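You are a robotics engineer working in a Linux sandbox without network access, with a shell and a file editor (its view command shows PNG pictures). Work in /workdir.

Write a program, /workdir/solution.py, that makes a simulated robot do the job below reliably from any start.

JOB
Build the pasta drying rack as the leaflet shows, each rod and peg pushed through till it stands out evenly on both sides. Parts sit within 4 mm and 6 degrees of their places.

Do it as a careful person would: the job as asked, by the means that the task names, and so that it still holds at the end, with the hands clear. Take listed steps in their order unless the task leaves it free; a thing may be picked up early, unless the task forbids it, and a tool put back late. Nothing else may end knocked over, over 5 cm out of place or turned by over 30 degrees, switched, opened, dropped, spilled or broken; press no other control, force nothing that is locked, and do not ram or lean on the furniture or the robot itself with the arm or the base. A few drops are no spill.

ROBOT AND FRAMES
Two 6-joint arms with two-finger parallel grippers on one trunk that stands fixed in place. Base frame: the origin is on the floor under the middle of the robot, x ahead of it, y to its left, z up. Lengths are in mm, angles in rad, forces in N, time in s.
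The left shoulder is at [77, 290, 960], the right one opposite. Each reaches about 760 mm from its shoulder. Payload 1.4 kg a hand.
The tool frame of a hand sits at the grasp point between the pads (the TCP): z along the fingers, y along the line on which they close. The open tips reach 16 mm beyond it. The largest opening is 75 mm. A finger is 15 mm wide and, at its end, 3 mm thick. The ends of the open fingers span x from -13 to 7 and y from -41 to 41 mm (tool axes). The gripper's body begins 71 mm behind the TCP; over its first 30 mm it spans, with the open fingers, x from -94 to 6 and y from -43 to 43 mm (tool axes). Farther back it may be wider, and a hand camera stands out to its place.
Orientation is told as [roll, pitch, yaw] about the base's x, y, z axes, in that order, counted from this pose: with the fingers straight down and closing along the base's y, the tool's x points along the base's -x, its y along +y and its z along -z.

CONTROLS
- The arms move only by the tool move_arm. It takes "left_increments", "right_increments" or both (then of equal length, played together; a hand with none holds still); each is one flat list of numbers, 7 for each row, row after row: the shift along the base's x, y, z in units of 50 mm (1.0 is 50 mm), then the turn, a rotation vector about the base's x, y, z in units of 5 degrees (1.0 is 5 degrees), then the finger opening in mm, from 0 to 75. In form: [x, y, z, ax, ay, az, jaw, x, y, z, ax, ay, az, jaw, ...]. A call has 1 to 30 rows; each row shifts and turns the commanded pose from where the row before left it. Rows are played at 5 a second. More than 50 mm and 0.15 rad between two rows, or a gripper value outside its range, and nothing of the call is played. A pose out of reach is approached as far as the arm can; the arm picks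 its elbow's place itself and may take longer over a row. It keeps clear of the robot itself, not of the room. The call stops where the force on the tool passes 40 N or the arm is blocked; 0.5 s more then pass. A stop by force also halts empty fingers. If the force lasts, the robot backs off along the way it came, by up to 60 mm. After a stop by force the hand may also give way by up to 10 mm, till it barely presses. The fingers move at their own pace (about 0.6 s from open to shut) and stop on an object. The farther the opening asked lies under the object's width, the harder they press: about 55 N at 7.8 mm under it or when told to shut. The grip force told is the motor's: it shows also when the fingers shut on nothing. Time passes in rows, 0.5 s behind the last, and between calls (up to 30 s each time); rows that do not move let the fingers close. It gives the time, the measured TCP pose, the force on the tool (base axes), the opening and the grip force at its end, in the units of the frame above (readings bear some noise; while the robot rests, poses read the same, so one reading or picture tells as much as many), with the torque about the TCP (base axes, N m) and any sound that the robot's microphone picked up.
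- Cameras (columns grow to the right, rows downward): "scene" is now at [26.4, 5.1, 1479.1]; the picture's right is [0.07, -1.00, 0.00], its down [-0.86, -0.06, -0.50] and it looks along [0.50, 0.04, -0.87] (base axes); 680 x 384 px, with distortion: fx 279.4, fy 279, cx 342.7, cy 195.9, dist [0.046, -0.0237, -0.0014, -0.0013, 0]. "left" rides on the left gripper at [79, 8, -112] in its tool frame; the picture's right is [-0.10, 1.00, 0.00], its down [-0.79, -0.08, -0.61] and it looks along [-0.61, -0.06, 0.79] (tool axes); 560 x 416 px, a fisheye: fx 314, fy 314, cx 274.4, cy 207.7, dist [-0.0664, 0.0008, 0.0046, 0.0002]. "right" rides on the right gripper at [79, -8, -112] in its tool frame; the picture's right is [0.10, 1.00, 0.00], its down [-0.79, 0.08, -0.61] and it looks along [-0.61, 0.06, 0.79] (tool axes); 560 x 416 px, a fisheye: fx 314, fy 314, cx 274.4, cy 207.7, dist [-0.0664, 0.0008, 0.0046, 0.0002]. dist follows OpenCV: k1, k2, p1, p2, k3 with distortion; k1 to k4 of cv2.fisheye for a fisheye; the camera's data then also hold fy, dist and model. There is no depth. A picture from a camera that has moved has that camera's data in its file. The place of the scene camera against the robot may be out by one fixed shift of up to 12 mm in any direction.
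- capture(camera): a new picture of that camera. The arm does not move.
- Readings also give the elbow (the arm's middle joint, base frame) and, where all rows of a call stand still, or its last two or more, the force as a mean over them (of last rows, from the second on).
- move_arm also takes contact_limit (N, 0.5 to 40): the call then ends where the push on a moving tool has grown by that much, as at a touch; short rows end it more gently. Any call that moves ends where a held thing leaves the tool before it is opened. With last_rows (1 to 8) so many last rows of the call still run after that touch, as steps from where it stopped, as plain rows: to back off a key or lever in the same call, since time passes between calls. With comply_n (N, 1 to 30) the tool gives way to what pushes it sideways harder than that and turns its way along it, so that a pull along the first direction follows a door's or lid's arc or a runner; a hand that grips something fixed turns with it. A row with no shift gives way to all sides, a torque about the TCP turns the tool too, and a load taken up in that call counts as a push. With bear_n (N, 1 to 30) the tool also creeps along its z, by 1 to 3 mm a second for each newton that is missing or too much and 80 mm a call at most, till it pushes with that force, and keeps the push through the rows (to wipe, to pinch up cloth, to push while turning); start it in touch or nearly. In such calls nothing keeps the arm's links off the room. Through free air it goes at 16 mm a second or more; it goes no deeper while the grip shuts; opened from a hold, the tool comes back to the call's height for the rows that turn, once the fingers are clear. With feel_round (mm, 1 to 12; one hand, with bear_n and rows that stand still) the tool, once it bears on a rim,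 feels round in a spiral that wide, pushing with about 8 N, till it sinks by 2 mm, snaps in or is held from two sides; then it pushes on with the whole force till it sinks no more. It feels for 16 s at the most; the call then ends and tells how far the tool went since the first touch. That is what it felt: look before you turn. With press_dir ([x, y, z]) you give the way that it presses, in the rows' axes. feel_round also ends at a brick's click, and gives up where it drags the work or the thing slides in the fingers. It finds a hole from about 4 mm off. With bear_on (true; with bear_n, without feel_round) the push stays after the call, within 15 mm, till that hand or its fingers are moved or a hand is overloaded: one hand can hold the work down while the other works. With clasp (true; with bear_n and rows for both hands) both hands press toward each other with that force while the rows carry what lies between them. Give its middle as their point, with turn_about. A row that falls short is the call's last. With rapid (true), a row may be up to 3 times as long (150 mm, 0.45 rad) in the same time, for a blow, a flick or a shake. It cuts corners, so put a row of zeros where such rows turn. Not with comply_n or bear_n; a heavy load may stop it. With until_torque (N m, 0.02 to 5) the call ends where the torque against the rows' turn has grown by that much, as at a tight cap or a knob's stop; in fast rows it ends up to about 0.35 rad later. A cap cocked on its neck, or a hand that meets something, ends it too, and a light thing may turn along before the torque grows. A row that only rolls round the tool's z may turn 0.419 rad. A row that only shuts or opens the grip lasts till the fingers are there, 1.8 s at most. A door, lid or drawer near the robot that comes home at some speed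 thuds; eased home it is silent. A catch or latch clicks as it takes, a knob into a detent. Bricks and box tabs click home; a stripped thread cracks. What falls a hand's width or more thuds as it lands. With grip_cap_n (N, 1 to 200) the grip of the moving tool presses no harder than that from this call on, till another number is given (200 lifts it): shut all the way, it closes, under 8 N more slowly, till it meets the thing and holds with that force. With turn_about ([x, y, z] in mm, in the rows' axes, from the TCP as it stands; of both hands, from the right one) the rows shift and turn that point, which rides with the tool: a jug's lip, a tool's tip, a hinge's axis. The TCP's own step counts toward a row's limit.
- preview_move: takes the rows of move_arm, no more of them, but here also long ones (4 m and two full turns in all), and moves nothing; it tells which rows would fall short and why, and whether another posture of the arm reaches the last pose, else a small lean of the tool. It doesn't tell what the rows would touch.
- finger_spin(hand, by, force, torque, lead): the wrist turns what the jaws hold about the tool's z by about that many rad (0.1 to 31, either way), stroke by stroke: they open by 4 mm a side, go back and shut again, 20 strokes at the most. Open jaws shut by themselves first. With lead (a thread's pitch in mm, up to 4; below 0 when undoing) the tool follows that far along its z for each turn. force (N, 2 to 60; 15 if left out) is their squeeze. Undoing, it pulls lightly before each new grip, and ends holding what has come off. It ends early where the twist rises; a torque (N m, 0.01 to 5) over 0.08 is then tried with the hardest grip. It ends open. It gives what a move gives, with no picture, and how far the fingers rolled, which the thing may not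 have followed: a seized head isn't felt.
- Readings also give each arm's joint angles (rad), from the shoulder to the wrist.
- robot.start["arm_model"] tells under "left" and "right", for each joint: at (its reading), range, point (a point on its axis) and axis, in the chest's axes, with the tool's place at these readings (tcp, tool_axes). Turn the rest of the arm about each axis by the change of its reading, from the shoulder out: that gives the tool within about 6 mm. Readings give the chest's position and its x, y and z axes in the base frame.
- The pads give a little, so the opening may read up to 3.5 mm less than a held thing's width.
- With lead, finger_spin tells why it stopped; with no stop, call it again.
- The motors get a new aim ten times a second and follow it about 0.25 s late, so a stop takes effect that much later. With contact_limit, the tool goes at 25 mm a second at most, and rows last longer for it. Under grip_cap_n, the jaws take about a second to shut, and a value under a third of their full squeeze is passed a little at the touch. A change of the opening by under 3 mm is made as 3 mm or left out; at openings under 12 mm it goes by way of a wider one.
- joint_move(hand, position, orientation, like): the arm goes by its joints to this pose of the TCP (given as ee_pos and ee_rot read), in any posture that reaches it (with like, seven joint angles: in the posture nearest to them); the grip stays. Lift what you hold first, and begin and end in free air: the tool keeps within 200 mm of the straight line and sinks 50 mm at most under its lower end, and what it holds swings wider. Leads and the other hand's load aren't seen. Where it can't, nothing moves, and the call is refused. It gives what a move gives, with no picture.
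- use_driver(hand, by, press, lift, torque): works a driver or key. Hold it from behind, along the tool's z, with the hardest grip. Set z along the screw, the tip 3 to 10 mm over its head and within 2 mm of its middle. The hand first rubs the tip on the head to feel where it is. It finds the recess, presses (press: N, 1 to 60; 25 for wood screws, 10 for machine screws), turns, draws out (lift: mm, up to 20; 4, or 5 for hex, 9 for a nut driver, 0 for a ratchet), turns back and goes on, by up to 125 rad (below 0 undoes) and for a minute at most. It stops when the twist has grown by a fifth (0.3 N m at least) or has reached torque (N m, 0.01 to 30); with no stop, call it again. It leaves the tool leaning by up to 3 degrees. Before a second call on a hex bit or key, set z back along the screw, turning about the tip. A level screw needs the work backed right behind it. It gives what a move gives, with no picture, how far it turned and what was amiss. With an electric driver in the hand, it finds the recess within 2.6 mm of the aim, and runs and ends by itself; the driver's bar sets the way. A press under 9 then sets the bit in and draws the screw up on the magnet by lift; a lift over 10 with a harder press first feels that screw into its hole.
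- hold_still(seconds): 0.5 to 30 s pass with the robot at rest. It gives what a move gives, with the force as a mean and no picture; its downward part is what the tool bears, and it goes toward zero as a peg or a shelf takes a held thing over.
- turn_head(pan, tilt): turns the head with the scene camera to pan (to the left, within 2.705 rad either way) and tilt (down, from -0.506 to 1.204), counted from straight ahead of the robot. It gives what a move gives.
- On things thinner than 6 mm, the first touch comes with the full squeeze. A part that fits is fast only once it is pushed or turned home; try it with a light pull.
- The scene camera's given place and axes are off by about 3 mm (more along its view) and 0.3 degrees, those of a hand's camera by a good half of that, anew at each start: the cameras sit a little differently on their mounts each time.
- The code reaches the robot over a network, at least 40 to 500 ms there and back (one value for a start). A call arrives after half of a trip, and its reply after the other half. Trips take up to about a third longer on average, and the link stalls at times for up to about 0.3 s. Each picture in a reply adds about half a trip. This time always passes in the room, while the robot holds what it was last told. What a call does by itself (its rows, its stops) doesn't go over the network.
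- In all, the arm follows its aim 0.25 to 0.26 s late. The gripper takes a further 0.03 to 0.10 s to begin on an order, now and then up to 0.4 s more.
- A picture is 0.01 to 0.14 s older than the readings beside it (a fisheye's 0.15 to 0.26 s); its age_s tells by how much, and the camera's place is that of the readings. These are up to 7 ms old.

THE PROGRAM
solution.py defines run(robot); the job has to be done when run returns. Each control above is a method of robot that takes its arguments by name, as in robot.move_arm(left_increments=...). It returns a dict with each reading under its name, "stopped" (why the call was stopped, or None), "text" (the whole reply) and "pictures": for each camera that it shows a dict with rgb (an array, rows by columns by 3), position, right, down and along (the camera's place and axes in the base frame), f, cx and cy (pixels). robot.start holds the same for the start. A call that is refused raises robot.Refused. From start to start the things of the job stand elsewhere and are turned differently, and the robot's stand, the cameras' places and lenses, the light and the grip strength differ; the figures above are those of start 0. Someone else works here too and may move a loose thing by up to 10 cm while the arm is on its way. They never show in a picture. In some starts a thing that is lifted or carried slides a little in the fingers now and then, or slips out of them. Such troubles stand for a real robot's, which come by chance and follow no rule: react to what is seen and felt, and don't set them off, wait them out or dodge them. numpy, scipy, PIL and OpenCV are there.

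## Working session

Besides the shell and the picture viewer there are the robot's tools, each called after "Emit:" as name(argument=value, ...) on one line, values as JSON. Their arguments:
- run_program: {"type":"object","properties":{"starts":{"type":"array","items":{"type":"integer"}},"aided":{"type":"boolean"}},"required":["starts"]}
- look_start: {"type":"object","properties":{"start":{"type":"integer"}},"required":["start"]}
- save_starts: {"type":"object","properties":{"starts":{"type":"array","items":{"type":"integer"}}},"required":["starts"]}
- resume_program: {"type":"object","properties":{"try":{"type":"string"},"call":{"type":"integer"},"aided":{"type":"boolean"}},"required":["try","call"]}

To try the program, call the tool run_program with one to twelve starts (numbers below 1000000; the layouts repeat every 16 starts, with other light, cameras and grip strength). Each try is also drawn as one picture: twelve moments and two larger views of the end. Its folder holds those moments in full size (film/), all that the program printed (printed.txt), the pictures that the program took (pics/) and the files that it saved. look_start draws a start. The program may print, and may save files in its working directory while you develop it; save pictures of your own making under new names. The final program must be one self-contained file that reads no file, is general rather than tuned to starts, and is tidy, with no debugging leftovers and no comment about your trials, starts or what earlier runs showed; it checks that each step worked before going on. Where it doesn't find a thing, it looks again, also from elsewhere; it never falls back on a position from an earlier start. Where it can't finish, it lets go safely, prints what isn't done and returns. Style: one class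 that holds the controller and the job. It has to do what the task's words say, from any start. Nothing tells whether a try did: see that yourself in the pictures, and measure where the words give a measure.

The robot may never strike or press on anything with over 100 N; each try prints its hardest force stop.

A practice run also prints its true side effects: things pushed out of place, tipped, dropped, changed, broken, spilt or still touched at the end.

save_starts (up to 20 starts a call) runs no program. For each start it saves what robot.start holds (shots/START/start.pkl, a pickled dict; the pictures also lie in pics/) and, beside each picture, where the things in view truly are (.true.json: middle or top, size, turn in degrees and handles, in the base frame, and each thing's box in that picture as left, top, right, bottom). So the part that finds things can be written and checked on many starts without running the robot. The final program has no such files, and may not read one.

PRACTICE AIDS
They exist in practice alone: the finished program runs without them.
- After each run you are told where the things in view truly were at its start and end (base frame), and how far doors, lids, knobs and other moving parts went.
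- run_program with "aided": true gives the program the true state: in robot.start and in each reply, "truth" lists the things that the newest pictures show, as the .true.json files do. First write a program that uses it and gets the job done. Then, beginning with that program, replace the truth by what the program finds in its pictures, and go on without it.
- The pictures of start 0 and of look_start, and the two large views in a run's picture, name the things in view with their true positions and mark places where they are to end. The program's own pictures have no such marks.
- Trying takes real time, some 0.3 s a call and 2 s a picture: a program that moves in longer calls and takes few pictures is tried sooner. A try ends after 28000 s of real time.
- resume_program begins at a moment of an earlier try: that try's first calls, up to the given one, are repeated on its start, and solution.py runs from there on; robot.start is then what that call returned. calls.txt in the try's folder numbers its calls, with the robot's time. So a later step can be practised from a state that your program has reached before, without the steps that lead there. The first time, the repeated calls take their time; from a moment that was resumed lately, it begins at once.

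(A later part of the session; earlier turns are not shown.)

View /workdir/pics/leaf.png

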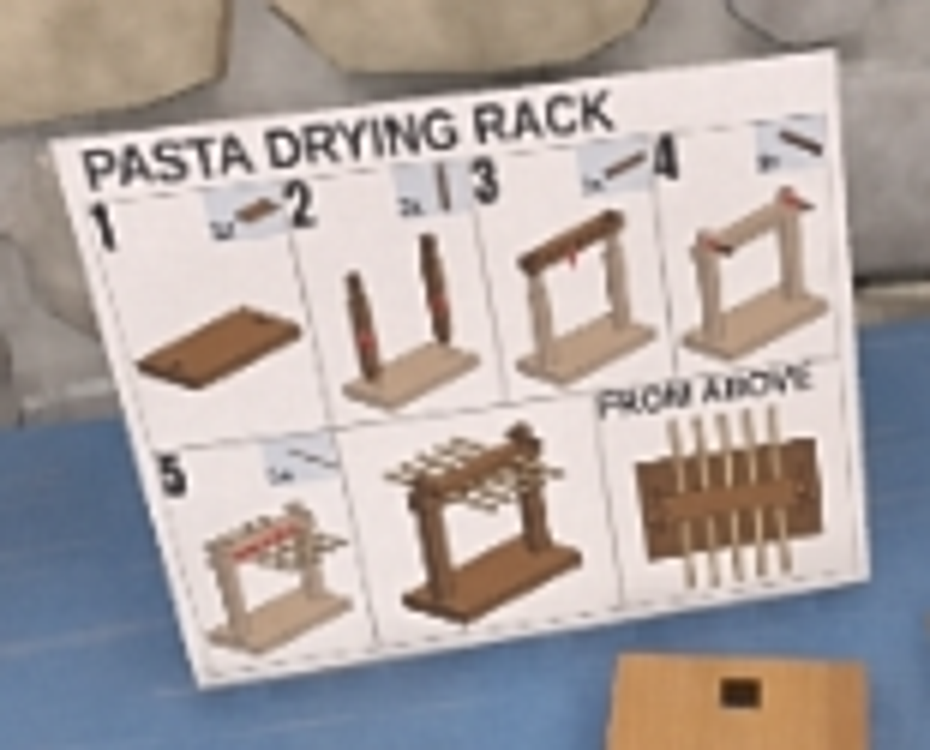

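```bash
mkdir -p /workdir/dev; cd /workdir; cat > solution.py <<'EOF'
import numpy as np, pickle, os, time
from scipy.spatial.transform import Rotation as Rot
R0=np.diag([-1.,1,-1])
def rpy2R(r): return Rot.from_euler('xyz',r).as_matrix()@R0
def run(robot):
    print(os.getcwd(), os.listdir('.'), os.path.exists('/workdir/dev'), [a for a in dir(robot) if not a.startswith('_')])
    log=[robot.start]
    last=[robot.start]
    print(robot.start.get('truth'))
    def rec(r):
        log.append(r); last[0]=r; return r
    def goto(h,p,rpy,jaw=75):
        for it in range(2):
            r=last[0]
            p0=np.array(r[h+'_ee_pos']); Ra=rpy2R(r[h+'_ee_rot']); Rb=rpy2R(np.radians(rpy))
            d=np.array(p)-p0; w=Rot.from_matrix(Rb@Ra.T).as_rotvec()
            n=int(max(1,np.ceil(np.linalg.norm(d)/35),np.ceil(np.linalg.norm(w)/0.12)))
            row=list(d/n/50)+list(np.degrees(w)/n/5)+[jaw]
            t=time.time()
            r=rec(robot.move_arm(**{h+'_increments':[float(x) for x in row*n]}))
            print(h,p,rpy,'->',r[h+'_ee_pos'],np.degrees(r[h+'_ee_rot']).round(1),r[h+'_force'],r['stopped'],list(r['pictures']),round(time.time()-t,2))
    def cap(c):
        r=robot.capture(camera=c); log.append(r); print('cap',c,len(log)-1, list(r.keys())); return r
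    goto('left',[450,300,950],[0,0,0]); print(last[0]['text'])
    r=cap('left'); print(r['text'])
    goto('left',[470,200,850],[0,0,0]); cap('left')
    goto('left',[630,250,850],[0,0,0]); cap('left')
    goto('left',[480,330,850],[0,0,0]); cap('left')
    goto('left',[640,370,850],[0,0,0]); cap('left')
    goto('left',[500,60,850],[0,0,0]); cap('left')
    goto('left',[520,200,900],[0,0,-80]); cap('left')
    goto('left',[560,200,820],[0,0,-80]); cap('left')
    goto('left',[350,400,1000],[0,0,0])
    goto('right',[450,-260,900],[0,0,0]); cap('right')
    goto('right',[650,-130,850],[0,0,0]); cap('right')
    goto('right',[640,-100,830],[0,0,70]); cap('right')
    goto('right',[600,0,950],[0,-30,0]); cap('right')
    goto('right',[660,-20,900],[0,-30,0]); cap('right')
    goto('right',[400,-400,1000],[0,0,0]); cap('scene')
    pickle.dump(log,open('log.pkl','wb'))
EOF
```

```text
(no output)
```

Emit:
run_program(starts=[0], aided=true)

```text
start 0: the program ran to its end; ended at 38 s after 44 calls; force stops 0; side effects: none; picture: runs/003_start0/film.png
truly, at the start (base frame, mm): rack base middle [559.0, 46.0, 751.0], turned -95.0 degrees; top beam middle [587.0, 208.0, 754.0], turned -92.0 degrees; upright middle [537.0, 305.0, 751.0], turned 6.0 degrees; locking peg middle [613.0, -128.0, 761.0], turned -89.0 degrees; upright middle [534.0, 408.0, 751.0], turned 20.0 degrees; locking peg middle [653.0, -128.0, 761.0], turned -89.0 degrees; drying rod middle [356.0, -257.0, 762.0], turned -93.0 degrees; drying rod middle [394.0, -259.0, 762.0], turned -93.0 degrees; drying rod middle [432.0, -261.0, 762.0], turned -93.0 degrees; drying rod middle [470.0, -263.0, 762.0], turned -93.0 degrees; drying rod middle [508.0, -265.0, 762.0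], turned -93.0 degrees; rod rest middle [432.0, -261.0, 751.0], turned -93.0 degrees
truly, at the end (base frame, mm): rack base middle [559.0, 46.0, 751.0], turned -95.0 degrees; top beam middle [585.0, 209.0, 754.0], turned -92.0 degrees; upright middle [537.0, 305.0, 751.0], turned 6.0 degrees; locking peg middle [613.0, -128.0, 761.0], turned -89.0 degrees; upright middle [534.0, 408.0, 751.0], turned 20.0 degrees; locking peg middle [653.0, -128.0, 761.0], turned -89.0 degrees; drying rod middle [356.0, -257.0, 762.0], turned -93.0 degrees; drying rod middle [394.0, -259.0, 762.0], turned -93.0 degrees; drying rod middle [432.0, -261.0, 762.0], turned -93.0 degrees; drying rod middle [470.0, -263.0, 762.0], turned -93.0 degrees; drying rod middle [508.0, -265.0, 762.0], turned -93.0 degrees; rod rest middle [432.0, -261.0, 751.0], turned -93.0 degrees; peg rest middle [633.0, -128.0, 750.0], turned -89.0 degrees
.5, -2.6] None [] 0.2
cap left 18 ['stopped', 'text', 'taken', 'truth', 'pictures']
left [520, 200, 900] [0, 0, -80] -> [508.1, 122.3, 827.6] [-4.4 -1.3 -3.1] [5.5, -1.6, -2.8] None [] 0.24
left [520, 200, 900] [0, 0, -80] -> [503.1, 130.0, 833.3] [-2.8 -1.3 -9.2] [-1.1, 0.2, -2.2] None [] 0.27
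cap left 21 ['stopped', 'text', 'taken', 'truth', 'pictures']
left [560, 200, 820] [0, 0, -80] -> [505.5, 136.4, 833.6] [ -1.4  -1.8 -15.8] [0.5, 0.2, -1.7] None [] 0.26
left [560, 200, 820] [0, 0, -80] -> [510.2, 214.7, 832.9] [  0.3  12.1 -80.3] [4.4, -1.1, 0.3] None [] 0.6
cap left 24 ['stopped', 'text', 'taken', 'truth', 'pictures']
left [350, 400, 1000] [0, 0, 0] -> [354.8, 404.4, 1001.7] [ 1.4 -0.1 -0.4] [0.1, 0.2, 0.3] None [] 0.82
left [350, 400, 1000] [0, 0, 0] -> [350.4, 399.1, 1000.5] [0.  0.2 0.2] [2.2, 0.6, -0.4] None [] 0.37
right [450, -260, 900] [0, 0, 0] -> [448.4, -261.6, 902.9] [ 0.4 -0.6  0.1] [-6.1, -0.9, -0.7] None [] 0.58
right [450, -260, 900] [0, 0, 0] -> [451.0, -259.8, 899.5] [ 0.1  0.2 -0.2] [-4.6, -0.8, -1.0] None [] 0.2
cap right 29 ['stopped', 'text', 'taken', 'truth', 'pictures']
right [650, -130, 850] [0, 0, 0] -> [514.6, -217.2, 883.0] [0.2 0.2 0. ] [0.3, -0.9, 0.0] None [] 0.36
right [650, -130, 850] [0, 0, 0] -> [518.4, -215.3, 886.6] [ 0.4 -0.9  0. ] [1.8, -0.5, 2.0] None [] 0.43
cap right 32 ['stopped', 'text', 'taken', 'truth', 'pictures']
right [640, -100, 830] [0, 0, 70] -> [516.7, -212.9, 877.9] [0.2 0.  1.1] [-6.4, -0.8, -0.5] None [] 0.26
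right [640, -100, 830] [0, 0, 70] -> [519.0, -210.7, 878.1] [ 0.3 -0.8  1.9] [0.8, 0.2, 0.3] None [] 0.23
cap right 35 ['stopped', 'text', 'taken', 'truth', 'pictures']
right [600, 0, 950] [0, -30, 0] -> [530.7, -180.4, 889.1] [ 0.3 -5.4  2.4] [-1.9, -0.1, 0.4] None [] 0.27
right [600, 0, 950] [0, -30, 0] -> [533.9, -166.3, 889.2] [ 0.2 -7.   2.3] [-1.1, -0.3, -0.1] None [] 0.22
cap right 38 ['stopped', 'text', 'taken', 'truth', 'pictures']
right [660, -20, 900] [0, -30, 0] -> [541.8, -161.2, 896.0] [ 0.5 -9.7  2. ] [-1.8, -0.5, 0.8] None [] 0.24
right [660, -20, 900] [0, -30, 0] -> [539.4, -158.3, 889.4] [ 0.  -8.9  2.4] [-1.3, -0.4, 0.0] None [] 0.36
cap right 41 ['stopped', 'text', 'taken', 'truth', 'pictures']
right [400, -400, 1000] [0, 0, 0] -> [399.5, -399.0, 992.4] [-0.5  1.2 -0.7] [-0.4, 0.9, -2.4] None [] 0.55
right [400, -400, 1000] [0, 0, 0] -> [399.7, -400.0, 1000.1] [ 0.  -0.3  0.3] [-2.7, 1.6, -2.6] None [] 0.2
cap scene 44 ['stopped', 'text', 'taken', 'truth', 'pictures']
```

```bash
cd /workdir; ls runs/003_start0 runs/003_start0/pics | head -60; head -c 5000 runs/003_start0/printed.txt | cut -c1-400; cut -c1-250 runs/003_start0/calls.txt | head -20
```

```text
runs/003_start0:
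calls.txt
film
film.png
log.pkl
pics
printed.txt
solution.py

runs/003_start0/pics:
000_left.json
000_left.png
000_right.json
000_right.png
000_scene.json
000_scene.png
003_left.json
003_left.png
007_left.json
007_left.png
010_left.json
010_left.png
013_left.json
013_left.png
017_left.json
017_left.png
020_left.json
020_left.png
024_left.json
024_left.png
027_left.json
027_left.png
033_right.json
033_right.png
037_right.json
037_right.png
040_right.json
040_right.png
043_right.json
043_right.png
047_right.json
047_right.png
050_scene.json
050_scene.png
/workdir/runs/003_start0 ['.link', 'solution.py', 'printed.txt', 'pics'] True ['Refused', 'start']
[{'name': 'rack base', 'centre': [559.0, 46.0, 751.0], 'size': [150.0, 280.0, 22.0], 'yaw': -95.0, 'tilt': 0, 'foot_top_z': [740.0, 762.0]}, {'name': 'top beam', 'centre': [587.0, 208.0, 754.0], 'size': [40.0, 270.0, 28.0], 'yaw': -92.0, 'tilt': 0, 'foot_top_z': [740.0, 768.0]}, {'name': 'upright', 'centre': [537.0, 305.0, 751.0], 'size': [22.0, 36.0, 244.0], 'yaw': 6.0, 'tilt': 90, 'foot_top_z': 
left [450, 300, 950] [0, 0, 0] -> [452.0, 298.9, 953.0] [ 0.1 -1.3 -0.1] [-7.2, -0.3, -1.7] None [] 0.51
left [450, 300, 950] [0, 0, 0] -> [454.1, 300.2, 948.4] [ 0.1 -1.   0. ] [-2.7, 0.2, -1.5] None [] 0.2
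time_s: 2.9
left_ee_pos: [454.1, 300.2, 948.4]
left_ee_rot: [0.002, -0.017, 0.0]
left_force: [-2.7, 0.2, -1.5]
left_ft_torque: [0.0, -0.08, 0.03]
left_finger_gap: 75.0
left_gripper_force: 0.0
left_joint angles: [0.0, 0.665, 0.0, 1.059, 1.4, 1.573, 0.0]
left_elbow: [243.0, 299.8, 1168.0]
right_ee_pos: [265.8, -461.8, 981.4]
right_ee_rot: [-0.004, -0.004, -0.005]
right_force: [0.1, -0.7, -0.3]
right_ft_torque: [0.01, 0.04, 0.01]
right_finger_gap: 75.0
right_gripper_force: 0.0
right_joint angles: [-0.574, 0.093, 0.0, 1.723, 1.323, 1.573, -0.569]
right_elbow: [96.8, -323.8, 1223.0]
left joints allow a turn about the tool's z of: [2.094, -2.094]
chest position: [-0.1, 0.0, 960.1]
chest axes: [[1.0, 0.0, 0.0], [0.0, 1.0, 0.0], [0.0, 0.0, 1.0]]
head pan, tilt: [0.072, 1.049]
cap left 3 ['stopped', 'text', 'taken', 'truth', 'pictures']
taken
left [470, 200, 850] [0, 0, 0] -> [460.4, 205.0, 851.9] [ 0.1  2.7 -0.3] [-5.5, 1.0, -0.7] None [] 0.42
left [470, 200, 850] [0, 0, 0] -> [471.4, 198.3, 850.6] [-0.3 -0.1  0.1] [-5.9, 0.6, -0.2] None [] 0.22
cap left 6 ['stopped', 'text', 'taken', 'truth', 'pictures']
left [630, 250, 850] [0, 0, 0] -> [580.5, 205.6, 850.7] [ -2.4 -12.6   0.5] [-5.2, 1.0, -0.7] None [] 0.26
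left [630, 250, 850] [0, 0, 0] -> [598.1, 203.7, 854.8] [ -3.2 -16.9   0.7] [-5.6, -0.1, -1.0] None [] 0.19
cap left 9 ['stopped', 'text', 'taken', 'truth', 'pictures']
left [480, 330, 850] [0, 0, 0] -> [422.9, 341.6, 828.3] [ 2.6 15.4  0.6] [6.5, 1.1, -0.8] None [] 0.43
left [480, 330, 850] [0, 0, 0] -> [472.0, 334.8, 858.4] [0.8 1.7 0.3] [1.3, 0.6, 0.2] None [] 0.29
cap left 12 ['stopped', 'text', 'taken', 'truth', 'pictures']
left [640, 370, 850] [0, 0, 0] -> [580.0, 346.6, 865.2] [  1.5 -12.7  -0.2] [-6.9, -0.3, -1.4] None [] 0.3
left [640, 370, 850] [0, 0, 0] -> [597.0, 348.7, 865.6] [  1.9 -16.7  -0.2] [-5.2, -1.2, -1.7] None [] 0.34
cap left 15 ['stopped', 'text', 'taken', 'truth', 'pictures']
left [500, 60, 850] [0, 0, 0] -> [508.9, 126.9, 823.5] [-4.7 -0.6 -0.8] [5.0, -1.5, -2.4] None [] 0.48
left [500, 60, 850] [0, 0, 0] -> [511.7, 121.3, 828.4] [-5.1 -1.8 -0.4] [-8.9, 3.5, -2.6] None [] 0.2
cap left 18 ['stopped', 'text', 'taken', 'truth', 'pictures']
left [520, 200, 900] [0, 0, -80] -> [508.1, 122.3, 827.6] [-4.4 -1.3 -3.1] [5.5, -1.6, -2.8] None [] 0.24
left [520, 200, 900] [0, 0, -80] -> [503.1, 130.0, 833.3] [-2.8 -1.3 -9.2] [-1.1, 0.2, -2.2] None [] 0.27
cap left 21 ['stopped', 'text', 'taken', 'truth', 'pictures']
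left [560, 200, 820] [0, 0, -80] -> [505.5, 136.4, 833.6] [ -1.4  -1.8 -15.8] [0.5, 0.2, -1.7] None [] 0.26
left [560, 200, 820] [0, 0, -80] -> [510.2, 214.7, 832.9] [  0.3  12.1 -80.3] [4.4, -1.1, 0.3] None [] 0.6
cap left 24 ['stopped', 'text', 'taken', 'truth', 'pictures']
left [350, 400, 1000] [0, 0, 0] -> [354.8, 404.4, 1001.7] [ 1.4 -0.1 -0.4] [0.1, 0.2, 0.3] None [] 0.82
left [350, 400, 1000] [0, 0, 0] -> [350.4, 399.1, 1000.5] [0.  0.2 0.2] [2.2, 0.6, -0.4] None [] 0.37
right [450, -260, 900] [0, 0, 0] -> [448.4, -26
1 2.1 s move_arm
2 2.9 s move_arm
3 2.9 s capture
4 4.5 s move_arm
5 5.3 s move_arm
6 5.4 s capture
7 6.4 s move_arm
8 7.2 s move_arm
9 7.3 s capture
10 8.9 s move_arm
11 10.1 s move_arm
12 10.1 s capture
13 11.3 s move_arm
14 12.1 s move_arm
15 12.2 s capture
16 14.2 s move_arm
17 15.0 s move_arm
18 15.1 s capture
19 15.9 s move_arm
20 16.9 s move_arm
```

```bash
cd /workdir; python3 -c "
from PIL import Image
import glob
fs=sorted(glob.glob('runs/003_start0/pics/0*_left.png'))[1:]+sorted(glob.glob('runs/003_start0/pics/0*_right.png'))[1:]
print(fs)
sel=[fs[i] for i in (1,2,3,4,7,8,9,11,12)]
im=Image.new('RGB',(560*3,416*3))
for j,f in enumerate(sel):
    im.paste(Image.open(f).rotate(180),((j%3)*560,(j//3)*416))
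im.save('pics/m.png')
"
```

```text
['runs/003_start0/pics/003_left.png', 'runs/003_start0/pics/007_left.png', 'runs/003_start0/pics/010_left.png', 'runs/003_start0/pics/013_left.png', 'runs/003_start0/pics/017_left.png', 'runs/003_start0/pics/020_left.png', 'runs/003_start0/pics/024_left.png', 'runs/003_start0/pics/027_left.png', 'runs/003_start0/pics/033_right.png', 'runs/003_start0/pics/037_right.png', 'runs/003_start0/pics/040_right.png', 'runs/003_start0/pics/043_right.png', 'runs/003_start0/pics/047_right.png']
```

View /workdir/pics/m.png

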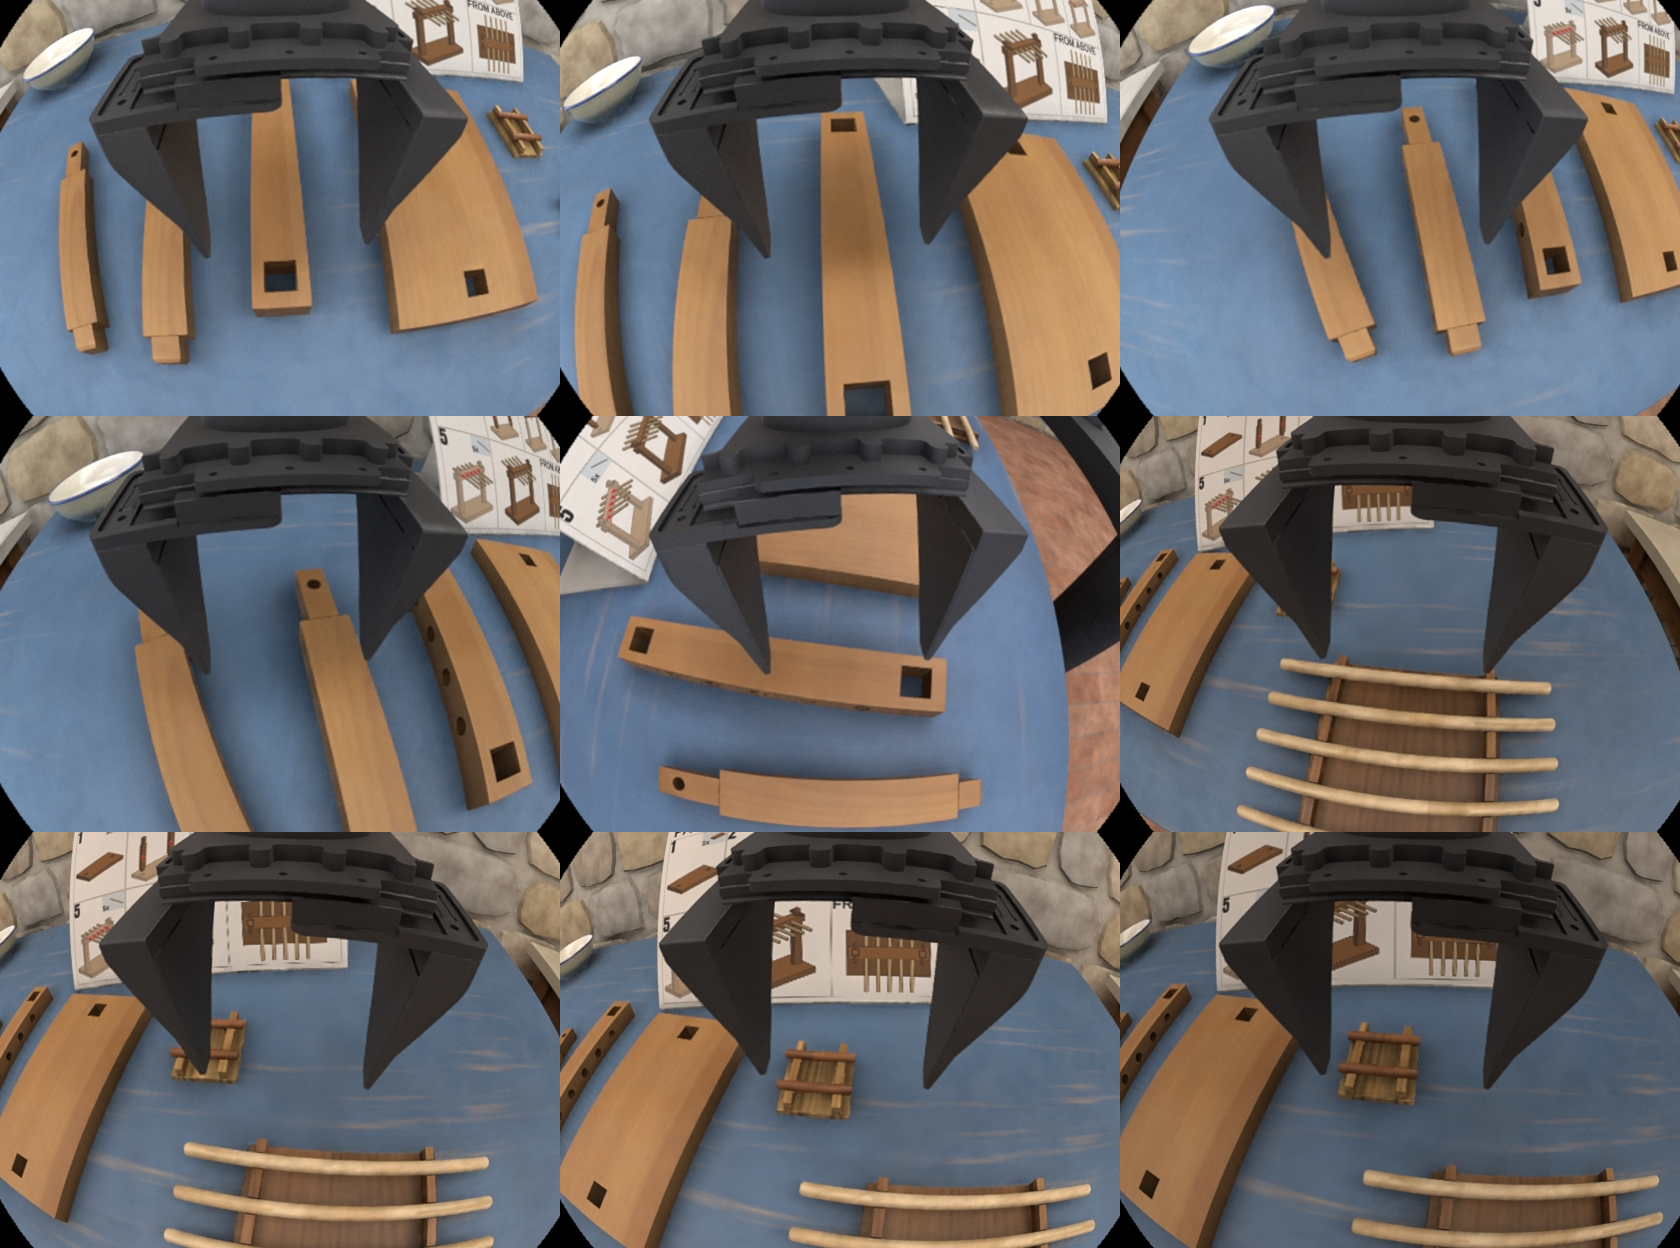

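```bash
cd /workdir; cat > dev/lib.py <<'EOF'
import numpy as np, pickle, json, cv2
from scipy.spatial.transform import Rotation as Rot
np.set_printoptions(suppress=True, precision=2, linewidth=180)
R0=np.diag([-1.,1,-1])
def rpy2R(r): return Rot.from_euler('xyz',r).as_matrix()@R0
def rv(v): return cv2.Rodrigues(np.asarray(v,float))[0]
def logR(R): return Rot.from_matrix(R).as_rotvec()
def T_(R=np.eye(3),p=(0,0,0)):
    T=np.eye(4); T[:3,:3]=R; T[:3,3]=p; return T
def inv(T): return T_(T[:3,:3].T,-T[:3,:3].T@T[:3,3])
def app(T,P): return np.asarray(P,float)@T[:3,:3].T+T[:3,3]
def ee(r,h): return T_(rpy2R(r[h+'_ee_rot']),r[h+'_ee_pos'])
def camT(p):
    U,_,V=np.linalg.svd(np.array([p['right'],p['down'],p['along']],float).T)
    return T_(U@V,p['position'])
IDX=[0,1,3,4,5,6]
class Arm:
    def __init__(s,start,h):
        m=start['arm_model'][h]; c=np.array(start['chest position'])
        s.at=np.array(m['at'])[IDX]; s.pt=np.array(m['point'])[IDX]+c; s.ax=np.array(m['axis'])[IDX]
        s.ax/=np.linalg.norm(s.ax,axis=1)[:,None]
        s.rng=np.array(m['range'])[IDX]
        U,_,V=np.linalg.svd(np.array(m['tool_axes']).T)
        s.T0=T_(U@V,np.array(m['tcp'])+c)
    def chain(s,q):
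        T=np.eye(4); P=[];A=[]
        for i in range(6):
            P.append(app(T,s.pt[i])); A.append(T[:3,:3]@s.ax[i])
            R=rv(s.ax[i]*(q[i]-s.at[i])); T=T@T_(R,s.pt[i]-R@s.pt[i])
        return T@s.T0,np.array(P),np.array(A)
    def fk(s,q): return s.chain(q)[0]
def proj(p,Pc):
    Pc=np.atleast_2d(Pc); x,y,z=Pc.T; k=p['dist']
    if p['model']=='fisheye':
        r=np.hypot(x,y); t=np.arctan2(r,z); t2=t*t
        d=t*(1+t2*(k[0]+t2*(k[1]+t2*(k[2]+t2*k[3]))))/np.maximum(r,1e-9)
        return np.stack([p['f']*x*d+p['cx'],p['fy']*y*d+p['cy']],1)
    a,b=x/z,y/z; r2=a*a+b*b; g=1+r2*(k[0]+r2*(k[1]+r2*k[4]))
    return np.stack([p['f']*(a*g+2*k[2]*a*b+k[3]*(r2+2*a*a))+p['cx'],p['fy']*(b*g+k[2]*(r2+2*b*b)+2*k[3]*a*b)+p['cy']],1)
EOF
python3 -c "
import sys; sys.path.insert(0,'dev')
from lib import *
log=pickle.load(open('runs/003_start0/log.pkl','rb'))
s=log[0]
print(log[1].keys())
for h in ('left','right'):
    a=Arm(s,h)
    T,P,A=a.chain(np.array([0,0,np.pi/2,0,np.pi/2,0]))
    print(T,P,A,sep='\n')
    for r in log[::3]+log[1::3]:
        if h+'_ee_pos' in r:
            T=a.fk(np.array(r[h+'_joint angles'])[IDX]); E=ee(r,h)
            print(h,E[:3,3]-T[:3,3],np.degrees(logR(E[:3,:3]@T[:3,:3].T))) if np.abs(E[:3,3]-T[:3,3]).max()>0.6 else 0
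    print(inv(ee(s,h))@camT(s['pictures'][h]))
for i in range(16):
    s=pickle.load(open(f'shots/{i}/start.pkl','rb'))
    a=Arm(s,'left'); T,P,A=a.chain(np.array([0,0,np.pi/2,0,np.pi/2,0]))
    p=s['pictures']
    print(i,s['chest position'],T[:3,3],(inv(ee(s,'left'))@camT(p['left']))[:3,3],(inv(ee(s,'right'))@camT(p['right']))[:3,3],p['left']['f'],p['right']['f'],p['left']['cx'],p['scene']['f'],p['scene']['position'],s['head pan, tilt'])
"

```

```text
dict_keys(['stopped', 'text', 'time_s', 'left_ee_pos', 'left_ee_rot', 'left_force', 'left_ft_torque', 'left_finger_gap', 'left_gripper_force', 'left_joint angles', 'left_elbow', 'right_ee_pos', 'right_ee_rot', 'right_force', 'right_ft_torque', 'right_finger_gap', 'right_gripper_force', 'right_joint angles', 'right_elbow', "left joints allow a turn about the tool's z of", 'chest position', 'chest axes', 'head pan, tilt', 'truth', 'pictures'])
[[  -0.     -0.      1.    565.27]
 [   0.      1.      0.    300.02]
 [  -1.      0.     -0.   1240.05]
 [   0.      0.      0.      1.  ]]
[[  59.9   300.    919.2 ]
 [  79.92  300.    960.1 ]
 [  79.88  299.99 1224.07]
 [ 324.92  300.03 1284.1 ]
 [ 398.92  300.03 1323.57]
 [ 434.27  300.04 1284.1 ]]
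[[ 0.  0. -1.]
 [ 0.  1.  0.]
 [ 0.  1. -0.]
 [ 0.  1. -0.]
 [ 0.  0.  1.]
 [-1. -0.  0.]]
left [0.64 0.22 0.17] [-0.02 -0.17  0.01]
left [ 0.74 -0.36  0.27] [-0.02 -0.17 -0.11]
left [ 0.64 -0.36  0.27] [-0.02 -0.17 -0.11]
left [ 0.72 -0.44 -0.3 ] [-0.05 -0.06 -0.11]
left [ 0.07 -0.77  0.31] [-0.04 -0.08  0.04]
left [0.64 0.12 0.17] [-0.02 -0.17  0.01]
left [ 0.74 -0.46  0.27] [-0.02 -0.17 -0.11]
left [ 0.64 -0.36  0.27] [-0.02 -0.17 -0.11]
left [ 0.62 -0.44 -0.3 ] [-0.05 -0.06 -0.11]
left [ 0.72 -0.48 -0.09] [-0.03 -0.11 -0.11]
[[  -0.1    -0.79   -0.61   78.83]
 [   1.     -0.08   -0.06    8.07]
 [  -0.     -0.61    0.79 -112.67]
 [   0.      0.      0.      1.  ]]
[[  -0.     -0.      1.    565.2 ]
 [  -0.      1.      0.   -299.96]
 [  -1.     -0.     -0.   1240.09]
 [   0.      0.      0.      1.  ]]
[[  59.9  -300.    919.2 ]
 [  79.93 -300.02  960.1 ]
 [  79.87 -299.95 1224.13]
 [ 324.91 -300.02 1284.1 ]
 [ 398.98 -300.   1323.57]
 [ 434.21 -300.   1284.15]]
[[ 0.  0.  1.]
 [ 0.  1.  0.]
 [ 0.  1. -0.]
 [ 0.  1.  0.]
 [-0.  0. -1.]
 [ 1.  0. -0.]]
[[   0.1    -0.79   -0.61   79.12]
 [   1.      0.08    0.06   -7.85]
 [  -0.     -0.61    0.79 -112.19]
 [   0.      0.      0.      1.  ]]
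0 [-0.1, 0.0, 960.1] [ 565.27  300.02 1240.05] [  78.83    8.07 -112.67] [  79.12   -7.85 -112.19] 314.0 314.0 274.4 279.4 [  26.4    5.1 1479.1] [0.072, 1.049]
1 [0.1, 0.0, 960.0] [ 565.37  299.99 1240.  ] [  78.94    8.32 -112.82] [  79.02   -7.72 -111.78] 314.0 314.0 274.4 266.9 [  31.4  -15.1 1485.6] [-0.192, 0.962]
2 [-0.0, -0.1, 959.9] [ 565.26  299.86 1240.01] [  78.87    7.85 -112.73] [  79.15   -7.39 -111.65] 314.0 314.0 274.4 270.4 [  18.3  -21.2 1474.8] [-0.319, 1.11]
3 [0.1, -0.1, 960.0] [ 565.38  299.94 1240.03] [  79.41    7.56 -112.75] [  78.83   -8.04 -111.91] 314.0 314.0 274.4 251.3 [  24.     2.5 1476.7] [0.035, 1.082]
4 [-0.0, 0.0, 960.0] [ 565.34  299.94 1240.  ] [  78.83    8.3  -112.69] [  79.34   -7.96 -112.09] 314.0 314.0 274.4 269.4 [  31.2    4.9 1484.1] [0.063, 0.983]
5 [0.1, 0.3, 959.9] [ 565.45  300.4  1239.9 ] [  78.52    7.35 -112.51] [  78.74   -7.21 -111.82] 314.0 314.0 274.4 296.5 [  23.3   -4.  1476.2] [-0.058, 1.089]
6 [0.0, 0.1, 959.9] [ 565.2   300.03 1239.95] [  79.9     7.46 -112.18] [  78.96   -7.95 -111.93] 314.0 314.0 274.4 260.9 [  26.7  -19.1 1481.6] [-0.258, 1.014]
7 [0.0, 0.0, 960.0] [ 565.28  300.02 1240.05] [  78.6     7.34 -112.73] [  78.35   -7.68 -111.8 ] 314.0 314.0 274.4 265.5 [  25.     3.7 1477.6] [0.052, 1.068]
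8 [-0.0, -0.1, 959.9] [ 565.39  299.91 1239.9 ] [  78.86    7.32 -112.8 ] [  78.72   -7.19 -111.93] 314.0 314.0 274.4 262.0 [  22.6  -25.7 1479.8] [-0.36, 1.038]
9 [-0.0, -0.1, 960.1] [ 565.35  299.95 1240.12] [  78.48    7.65 -112.56] [  79.41   -7.54 -111.86] 314.0 314.0 274.4 288.9 [  38.7  -13.8 1494.5] [-0.162, 0.853]
10 [0.1, -0.1, 960.0] [ 565.46  299.86 1239.98] [  79.14    7.44 -112.69] [  78.94   -7.73 -111.93] 314.0 314.0 274.4 298.3 [  28.2   -8.3 1481.1] [-0.112, 1.021]
11 [-0.1, 0.1, 960.0] [ 565.22  300.07 1240.02] [  79.35    8.17 -112.8 ] [  78.96   -7.82 -111.58] 314.0 314.0 274.4 291.8 [  29.1    8.5 1482.1] [0.113, 1.007]
12 [0.1, -0.0, 960.1] [ 565.44  299.99 1240.07] [  78.29    7.89 -112.93] [  79.12   -7.26 -111.75] 314.0 314.0 274.4 313.9 [  22.6  -14.1 1476.7] [-0.202, 1.08]
13 [-0.0, 0.0, 959.9] [ 565.38  299.99 1240.  ] [  78.76    8.02 -112.88] [  79.16   -7.85 -111.6 ] 314.0 314.0 274.4 286.7 [  42.    -8.7 1498.3] [-0.099, 0.81]
14 [0.1, -0.1, 960.0] [ 565.45  299.83 1240.02] [  78.61    8.13 -112.88] [  79.1    -7.48 -111.81] 314.0 314.0 274.4 266.6 [  28.    22.  1483.8] [0.288, 0.986]
15 [0.1, 0.1, 960.0] [ 565.5   300.14 1239.87] [  78.52    7.62 -113.05] [  78.8    -7.4  -111.93] 314.0 314.0 274.4 292.5 [  18.9   20.5 1475. ] [0.305, 1.107]
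```

```bash
cd /workdir; cat >> dev/lib.py <<'EOF'

# canonical arm: q = (heading to the left, shoulder, elbow, pitch, side, roll)
LO=np.array([-2.5,-1.536,0.035,-1.536,-1.536,-2.059]); HI=np.array([2.5,2.059,3.054,1.536,1.536,2.059])
FORE=np.hypot(245,60); BEND=np.arctan2(60,245)
def Rx(a): c,s=np.cos(a),np.sin(a); return np.array([[1,0,0],[0,c,-s],[0,s,c]])
def Ry(a): c,s=np.cos(a),np.sin(a); return np.array([[c,0,s],[0,1,0],[-s,0,c]])
def Rz(a): c,s=np.cos(a),np.sin(a); return np.array([[c,-s,0],[s,c,0],[0,0,1]])
RT=np.array([[0,0,1.],[0,1,0],[-1,0,0]])
def root(h): return np.array([60.,300 if h=='left' else -300,960])
def canon(h,j):
    j=np.array(j)[IDX]; s=1 if h=='left' else -1
    return np.array([-s*j[0],j[1],j[2],j[3],s*(j[4]-np.pi/2),-s*j[5]])
def fk(h,q,links=False):
    R=Rz(q[0]); P=[root(h)]; A=[R[:,2]]
    p=root(h)+R@[20,0,0]; P.append(p); A.append(R[:,1])
    R=R@Ry(q[1]); p=p+R@[0,0,264]; P.append(p); A.append(R[:,1])
    R=R@Ry(q[2]-np.pi/2); p=p+R@[245,0,60]; P.append(p); A.append(R[:,1])
    R=R@Ry(q[3]); p=p+R@[74,0,0]; P.append(p); A.append(R[:,2])
    R=R@Rz(q[4]); P.append(p); A.append(R[:,0])
    R=R@Rx(q[5]); p=p+R@[166.3,0,-44]
    T=T_(R@RT,p)
    return (T,np.array(P),np.array(A)) if links else T
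def ik(h,T):
    R=T[:3,:3]@RT.T; w=T[:3,3]-R@[166.3,0,-44]-root(h)
    q0=np.arctan2(w[1],w[0]); M=Rz(-q0)@R
    q4=np.arcsin(np.clip(M[1,0],-1,1)); pitch=np.arctan2(-M[2,0],M[0,0]); q5=np.arctan2(-M[1,2],M[1,1])
    r=np.hypot(w[0],w[1])-20-74*np.cos(pitch); z=w[2]+74*np.sin(pitch)
    d=np.hypot(r,z); slack=264+FORE-d; d=min(d,264+FORE-1e-6)
    q1=np.arctan2(r,z)-np.arccos(np.clip((264**2+d*d-FORE**2)/(2*264*d),-1,1))
    q2=np.arccos(np.clip((d*d-264**2-FORE**2)/(2*264*FORE),-1,1))+BEND
    q3=(pitch-q1-q2+np.pi/2+np.pi)%(2*np.pi)-np.pi
    q=np.array([q0,q1,q2,q3,q4,q5])
    return q,slack,min((q-LO).min(),(HI-q).min())
def pose(p,head=0,pitch=0,roll=0):
    """fingers down, leaned forward by pitch toward heading, rolled about own z (deg)"""
    a=np.radians
    return T_(Rz(a(head))@Ry(-a(pitch))@Rz(a(roll))@R0,p)
EOF
cat > dev/ctl.py <<'EOF'
from lib import *
import time
class Ctl:
    def __init__(s,robot):
        s.robot=robot; s.r=robot.start; s.log=[('start',robot.start)]; s.jaw={h:s.r[h+'_finger_gap'] for h in('left','right')}
        for h in s.jaw: s.jaw[h]=75 if s.jaw[h]>70 else 0
    def T(s,h): return ee(s.r,h)
    def q(s,h): return canon(h,s.r[h+'_joint angles'])
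    def play(s,h,poses,start=None,**kw):
        prev=s.T(h) if start is None else start; rows=[]
        for T in poses:
            rows+=list((T[:3,3]-prev[:3,3])/50)+list(np.degrees(logR(T[:3,:3]@prev[:3,:3].T))/5)+[s.jaw[h]]; prev=T
        s.r=s.robot.move_arm(**{h+'_increments':[float(x) for x in rows]},**kw); s.log.append(('move',s.r,h,poses))
        if s.r['stopped']: print('STOP',s.r['stopped'])
        return s.r
    def line(s,A,B,step=30,ang=0.1):
        d=B[:3,3]-A[:3,3]; w=logR(B[:3,:3]@A[:3,:3].T)
        n=int(max(1,np.ceil(np.linalg.norm(d)/step),np.ceil(np.linalg.norm(w)/ang)))
        return [T_(rv(w*k/n)@A[:3,:3],A[:3,3]+d*k/n) for k in range(1,n+1)]
    def goto(s,h,T,step=30,**kw):
        q,sl,mg=ik(h,T)
        if sl<0 or mg<0: print('UNREACH',h,T[:3,3],round(sl),np.degrees(q).round()); return
        P=s.line(s.T(h),T,step)
        for i in range(0,len(P),30): s.play(h,P[i:i+30],start=P[i-1] if i else None,**kw)
    def err(s,h,T):
        E=s.T(h); return np.r_[E[:3,3]-T[:3,3],np.degrees(logR(E[:3,:3]@T[:3,:3].T))]
    def cap(s,c):
        r=s.robot.capture(camera=c); s.log.append(('cap',r,c,s.r)); return r['pictures'][c]
    def save(s): pickle.dump(s.log,open('log.pkl','wb'))
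EOF
python3 -c "
import sys; sys.path.insert(0,'dev')
from lib import *
log=pickle.load(open('runs/003_start0/log.pkl','rb'))
e=[]
for r in log:
  for h in ('left','right'):
    if h+'_ee_pos' in r:
        q=canon(h,r[h+'_joint angles']); T=fk(h,q); E=ee(r,h)
        e.append(np.r_[E[:3,3]-T[:3,3],np.degrees(logR(E[:3,:3]@T[:3,:3].T)),np.abs(ik(h,T)[0]-q).max()])
e=np.array(e); print(e.mean(0),e.std(0),np.abs(e).max(0))
"
cat > solution.py <<'EOF'
import sys; sys.path.insert(0,'/workdir/dev')
from ctl import *
def run(robot):
    c=Ctl(robot); h='left'
    T=pose([480,200,900],0,30); c.goto(h,T); print('arrive',c.err(h,T))
    for i in range(3): c.play(h,[c.T(h)]); print('zero',c.err(h,T))
    for ax in range(3):
        for sg in (1,-1):
            out=[]
            for i in range(8):
                B=c.T(h).copy(); B[ax,3]+=sg*1.0; c.play(h,[B]); out.append(c.err(h,T)[ax])
            print('step',ax,sg,np.array(out),c.err(h,T))
    for i in range(3): c.play(h,[c.T(h)]*5); print('zero5',c.err(h,T))
    for d in ([20,0,0],[0,20,0],[0,0,20],[-20,0,0],[0,-20,0],[0,0,-20]):
        B=c.T(h).copy(); B[:3,3]+=d; c.play(h,c.line(c.T(h),B,5)); e=c.err(h,B)
        c.play(h,[c.T(h)]*3); print('move',d,e,c.err(h,B))
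    for p,hd,pt,rl in [([480,305,790],0,0,0),([470,305,800],0,20,0),([680,330,790],0,45,0),([660,330,790],0,40,60),([520,208,800],0,15,0),([560,240,800],-10,30,-70),([600,240,800],-10,35,-60),([560,230,790],-70,30,0),([500,70,800],-20,20,0),([470,50,800],-20,10,-60)]:
        T=pose(p,hd,pt,rl); U=T.copy(); U[2,3]=850
        V=c.T(h).copy(); V[2,3]=850; c.goto(h,V); c.goto(h,U); c.goto(h,T); print(p,c.err(h,T)); c.cap(h)
    c.goto(h,pose([450,200,950],0,10)); c.goto(h,pose([350,450,1000]))
    h='right'
    for p,hd,pt,rl in [([450,-260,830],0,0,0),([400,-140,810],0,0,0),([400,-160,810],0,0,80),([650,-128,810],15,40,0),([640,-110,810],15,35,75),([480,0,810],30,20,0),([400,-340,810],0,0,-80)]:
        T=pose(p,hd,pt,rl); U=T.copy(); U[2,3]=850
        V=c.T(h).copy(); V[2,3]=850; c.goto(h,V); c.goto(h,U); c.goto(h,T); print(p,c.err(h,T)); c.cap(h)
    c.save()
EOF
```

```text
[ 0.18 -0.11  0.04 -0.03 -0.05 -0.01  0.  ] [0.25 0.26 0.22 0.04 0.08 0.05 0.  ] [0.59 0.75 0.63 0.11 0.17 0.11 0.  ]
```

Emit:
run_program(starts=[0], aided=true)

```text
start 0: the program ran to its end; ended at 149 s after 137 calls; force stops 0; side effects: none; picture: runs/004_start0/film.png
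truly, at the start (base frame, mm): rack base middle [559.0, 46.0, 751.0], turned -95.0 degrees; top beam middle [587.0, 208.0, 754.0], turned -92.0 degrees; upright middle [537.0, 305.0, 751.0], turned 6.0 degrees; locking peg middle [613.0, -128.0, 761.0], turned -89.0 degrees; upright middle [534.0, 408.0, 751.0], turned 20.0 degrees; locking peg middle [653.0, -128.0, 761.0], turned -89.0 degrees; drying rod middle [356.0, -257.0, 762.0], turned -93.0 degrees; drying rod middle [394.0, -259.0, 762.0], turned -93.0 degrees; drying rod middle [432.0, -261.0, 762.0], turned -93.0 degrees; drying rod middle [470.0, -263.0, 762.0], turned -93.0 degrees; drying rod middle [508.0, -265.0, 762.0], turned -93.0 degrees; rod rest middle [432.0, -261.0, 751.0], turned -93.0 degrees
truly, at the end (base frame, mm): rack base middle [559.0, 46.0, 751.0], turned -95.0 degrees; top beam middle [586.0, 208.0, 754.0], turned -92.0 degrees; upright middle [537.0, 305.0, 751.0], turned 6.0 degrees; locking peg middle [613.0, -128.0, 761.0], turned -89.0 degrees; upright middle [534.0, 408.0, 751.0], turned 20.0 degrees; locking peg middle [653.0, -128.0, 761.0], turned -89.0 degrees; drying rod middle [356.0, -257.0, 762.0], turned -93.0 degrees; drying rod middle [394.0, -259.0, 762.0], turned -93.0 degrees; drying rod middle [432.0, -261.0, 762.0], turned -93.0 degrees; drying rod middle [470.0, -263.0, 762.0], turned -93.0 degrees; drying rod middle [508.0, -265.0, 762.0], turned -93.0 degrees; rod rest middle [432.0, -261.0, 751.0], turned -93.0 degrees; peg rest middle [633.0, -128.0, 750.0], turned -89.0 degrees
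arrive [ 0.5  -2.8   6.7  -0.79 -0.54  0.17]
zero [ 0.4  -2.7   6.3  -0.79 -0.37  0.11]
zero [ 0.4  -2.6   6.2  -0.79 -0.37  0.11]
zero [ 0.3  -2.6   6.2  -0.79 -0.37  0.11]
step 0 1 [0.3 0.1 0.  0.  1.1 2.4 2.7 5. ] [ 5.   -1.7   2.   -0.59 -0.2   0.29]
step 0 -1 [ 5.   5.1  5.   5.   3.7  3.1  0.9 -1.3] [-1.3  -1.3  -3.2  -0.35  0.78  0.2 ]
step 1 1 [-0.5  0.3  1.8  2.   3.5  4.3  4.9  6.9] [-1.3   6.9  -5.1  -0.    1.01  0.4 ]
step 1 -1 [6.7 6.2 5.  4.8 4.7 3.7 3.2 2.7] [-2.6   2.7  -5.9   0.1   1.01  0.06]
step 2 1 [-5.6 -5.4 -4.8 -3.4 -3.5 -2.4 -1.5 -1.4] [-1.2   1.6  -1.4   0.    0.78 -0.11]
step 2 -1 [-1.3 -1.3 -1.2 -1.4 -1.3 -1.4 -1.6 -1.6] [-0.6   0.9  -1.6  -0.1   0.72 -0.06]
zero5 [-0.6   0.9  -1.6  -0.1   0.72 -0.06]
zero5 [-0.7   0.9  -1.6  -0.1   0.72 -0.17]
zero5 [-0.8   0.9  -1.7  -0.1   0.72 -0.17]
move [20, 0, 0] [-0.1  -2.2   4.4  -0.35 -1.43  0.2 ] [ 0.   -2.2   4.5  -0.35 -1.43  0.2 ]
move [0, 20, 0] [ 3.3   0.3  -0.7   0.64  0.23  0.38] [ 3.3   0.4  -0.7   0.64  0.23  0.38]
move [0, 0, 20] [ -4.1    1.   -12.5    0.34   1.49   0.08] [ -4.     1.   -12.4    0.29   1.38   0.06]
move [-20, 0, 0] [ 0.5   1.6   4.7   0.1   0.29 -0.12] [ 0.5   1.6   4.6   0.1   0.29 -0.23]
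move [0, -20, 0] [-2.2   0.2   1.2  -0.6  -0.28 -0.5 ] [-2.1   0.1   1.4  -0.6  -0.28 -0.5 ]
move [0, 0, -20] [ 3.7  -1.7  11.8  -0.35 -1.37 -0.03] [ 3.6  -1.7  11.7  -0.35 -1.37 -0.03]
[480, 305, 790] [ 1.4   0.2   4.7   0.17  0.11 -0.  ]
[470, 305, 800] [ 5.2   0.9  12.6  -0.27 -2.   -0.1 ]
[680, 330, 790] [ 1.3   0.    3.   -0.12  0.19  0.05]
[660, 330, 790] [ 1.4   1.2  20.8  -0.12 -1.4   0.38]
[520, 208, 800] [ 5.8  -0.4  20.3  -0.39 -2.07 -0.23]
[560, 240, 800] [ 4.9  -3.1  18.   -0.91 -2.04 -0.57]
[600, 240, 800] [ 7.2   0.1  15.6  -0.05 -1.37  0.26]
[560, 230, 790] [ 2.6  -1.    3.8  -0.13  0.11  0.53]
[500, 70, 800] [ 1.2   1.    4.6   0.42 -0.27 -0.05]
[470, 50, 800] [-0.8  -1.5   3.1  -0.41  0.02 -0.13]
[450, -260, 830] [ 2.6   1.3   4.9   0.29 -0.29  0.29]
[400, -140, 810] [ 3.4   1.5  13.7   0.8  -1.6  -0.05]
[400, -160, 810] [ 0.6   2.   11.5   1.3  -0.87  0.09]
[650, -128, 810] [ 5.6  -1.5   7.8  -0.38 -1.28 -0.47]
[640, -110, 810] [ 2.    0.3  14.8   0.4  -1.08  0.2 ]
[480, 0, 810] [-1.7   4.    9.7   0.2  -0.34  0.08]
[400, -340, 810] [ 2.1  -0.7   8.3  -0.06 -0.65 -0.67]
```

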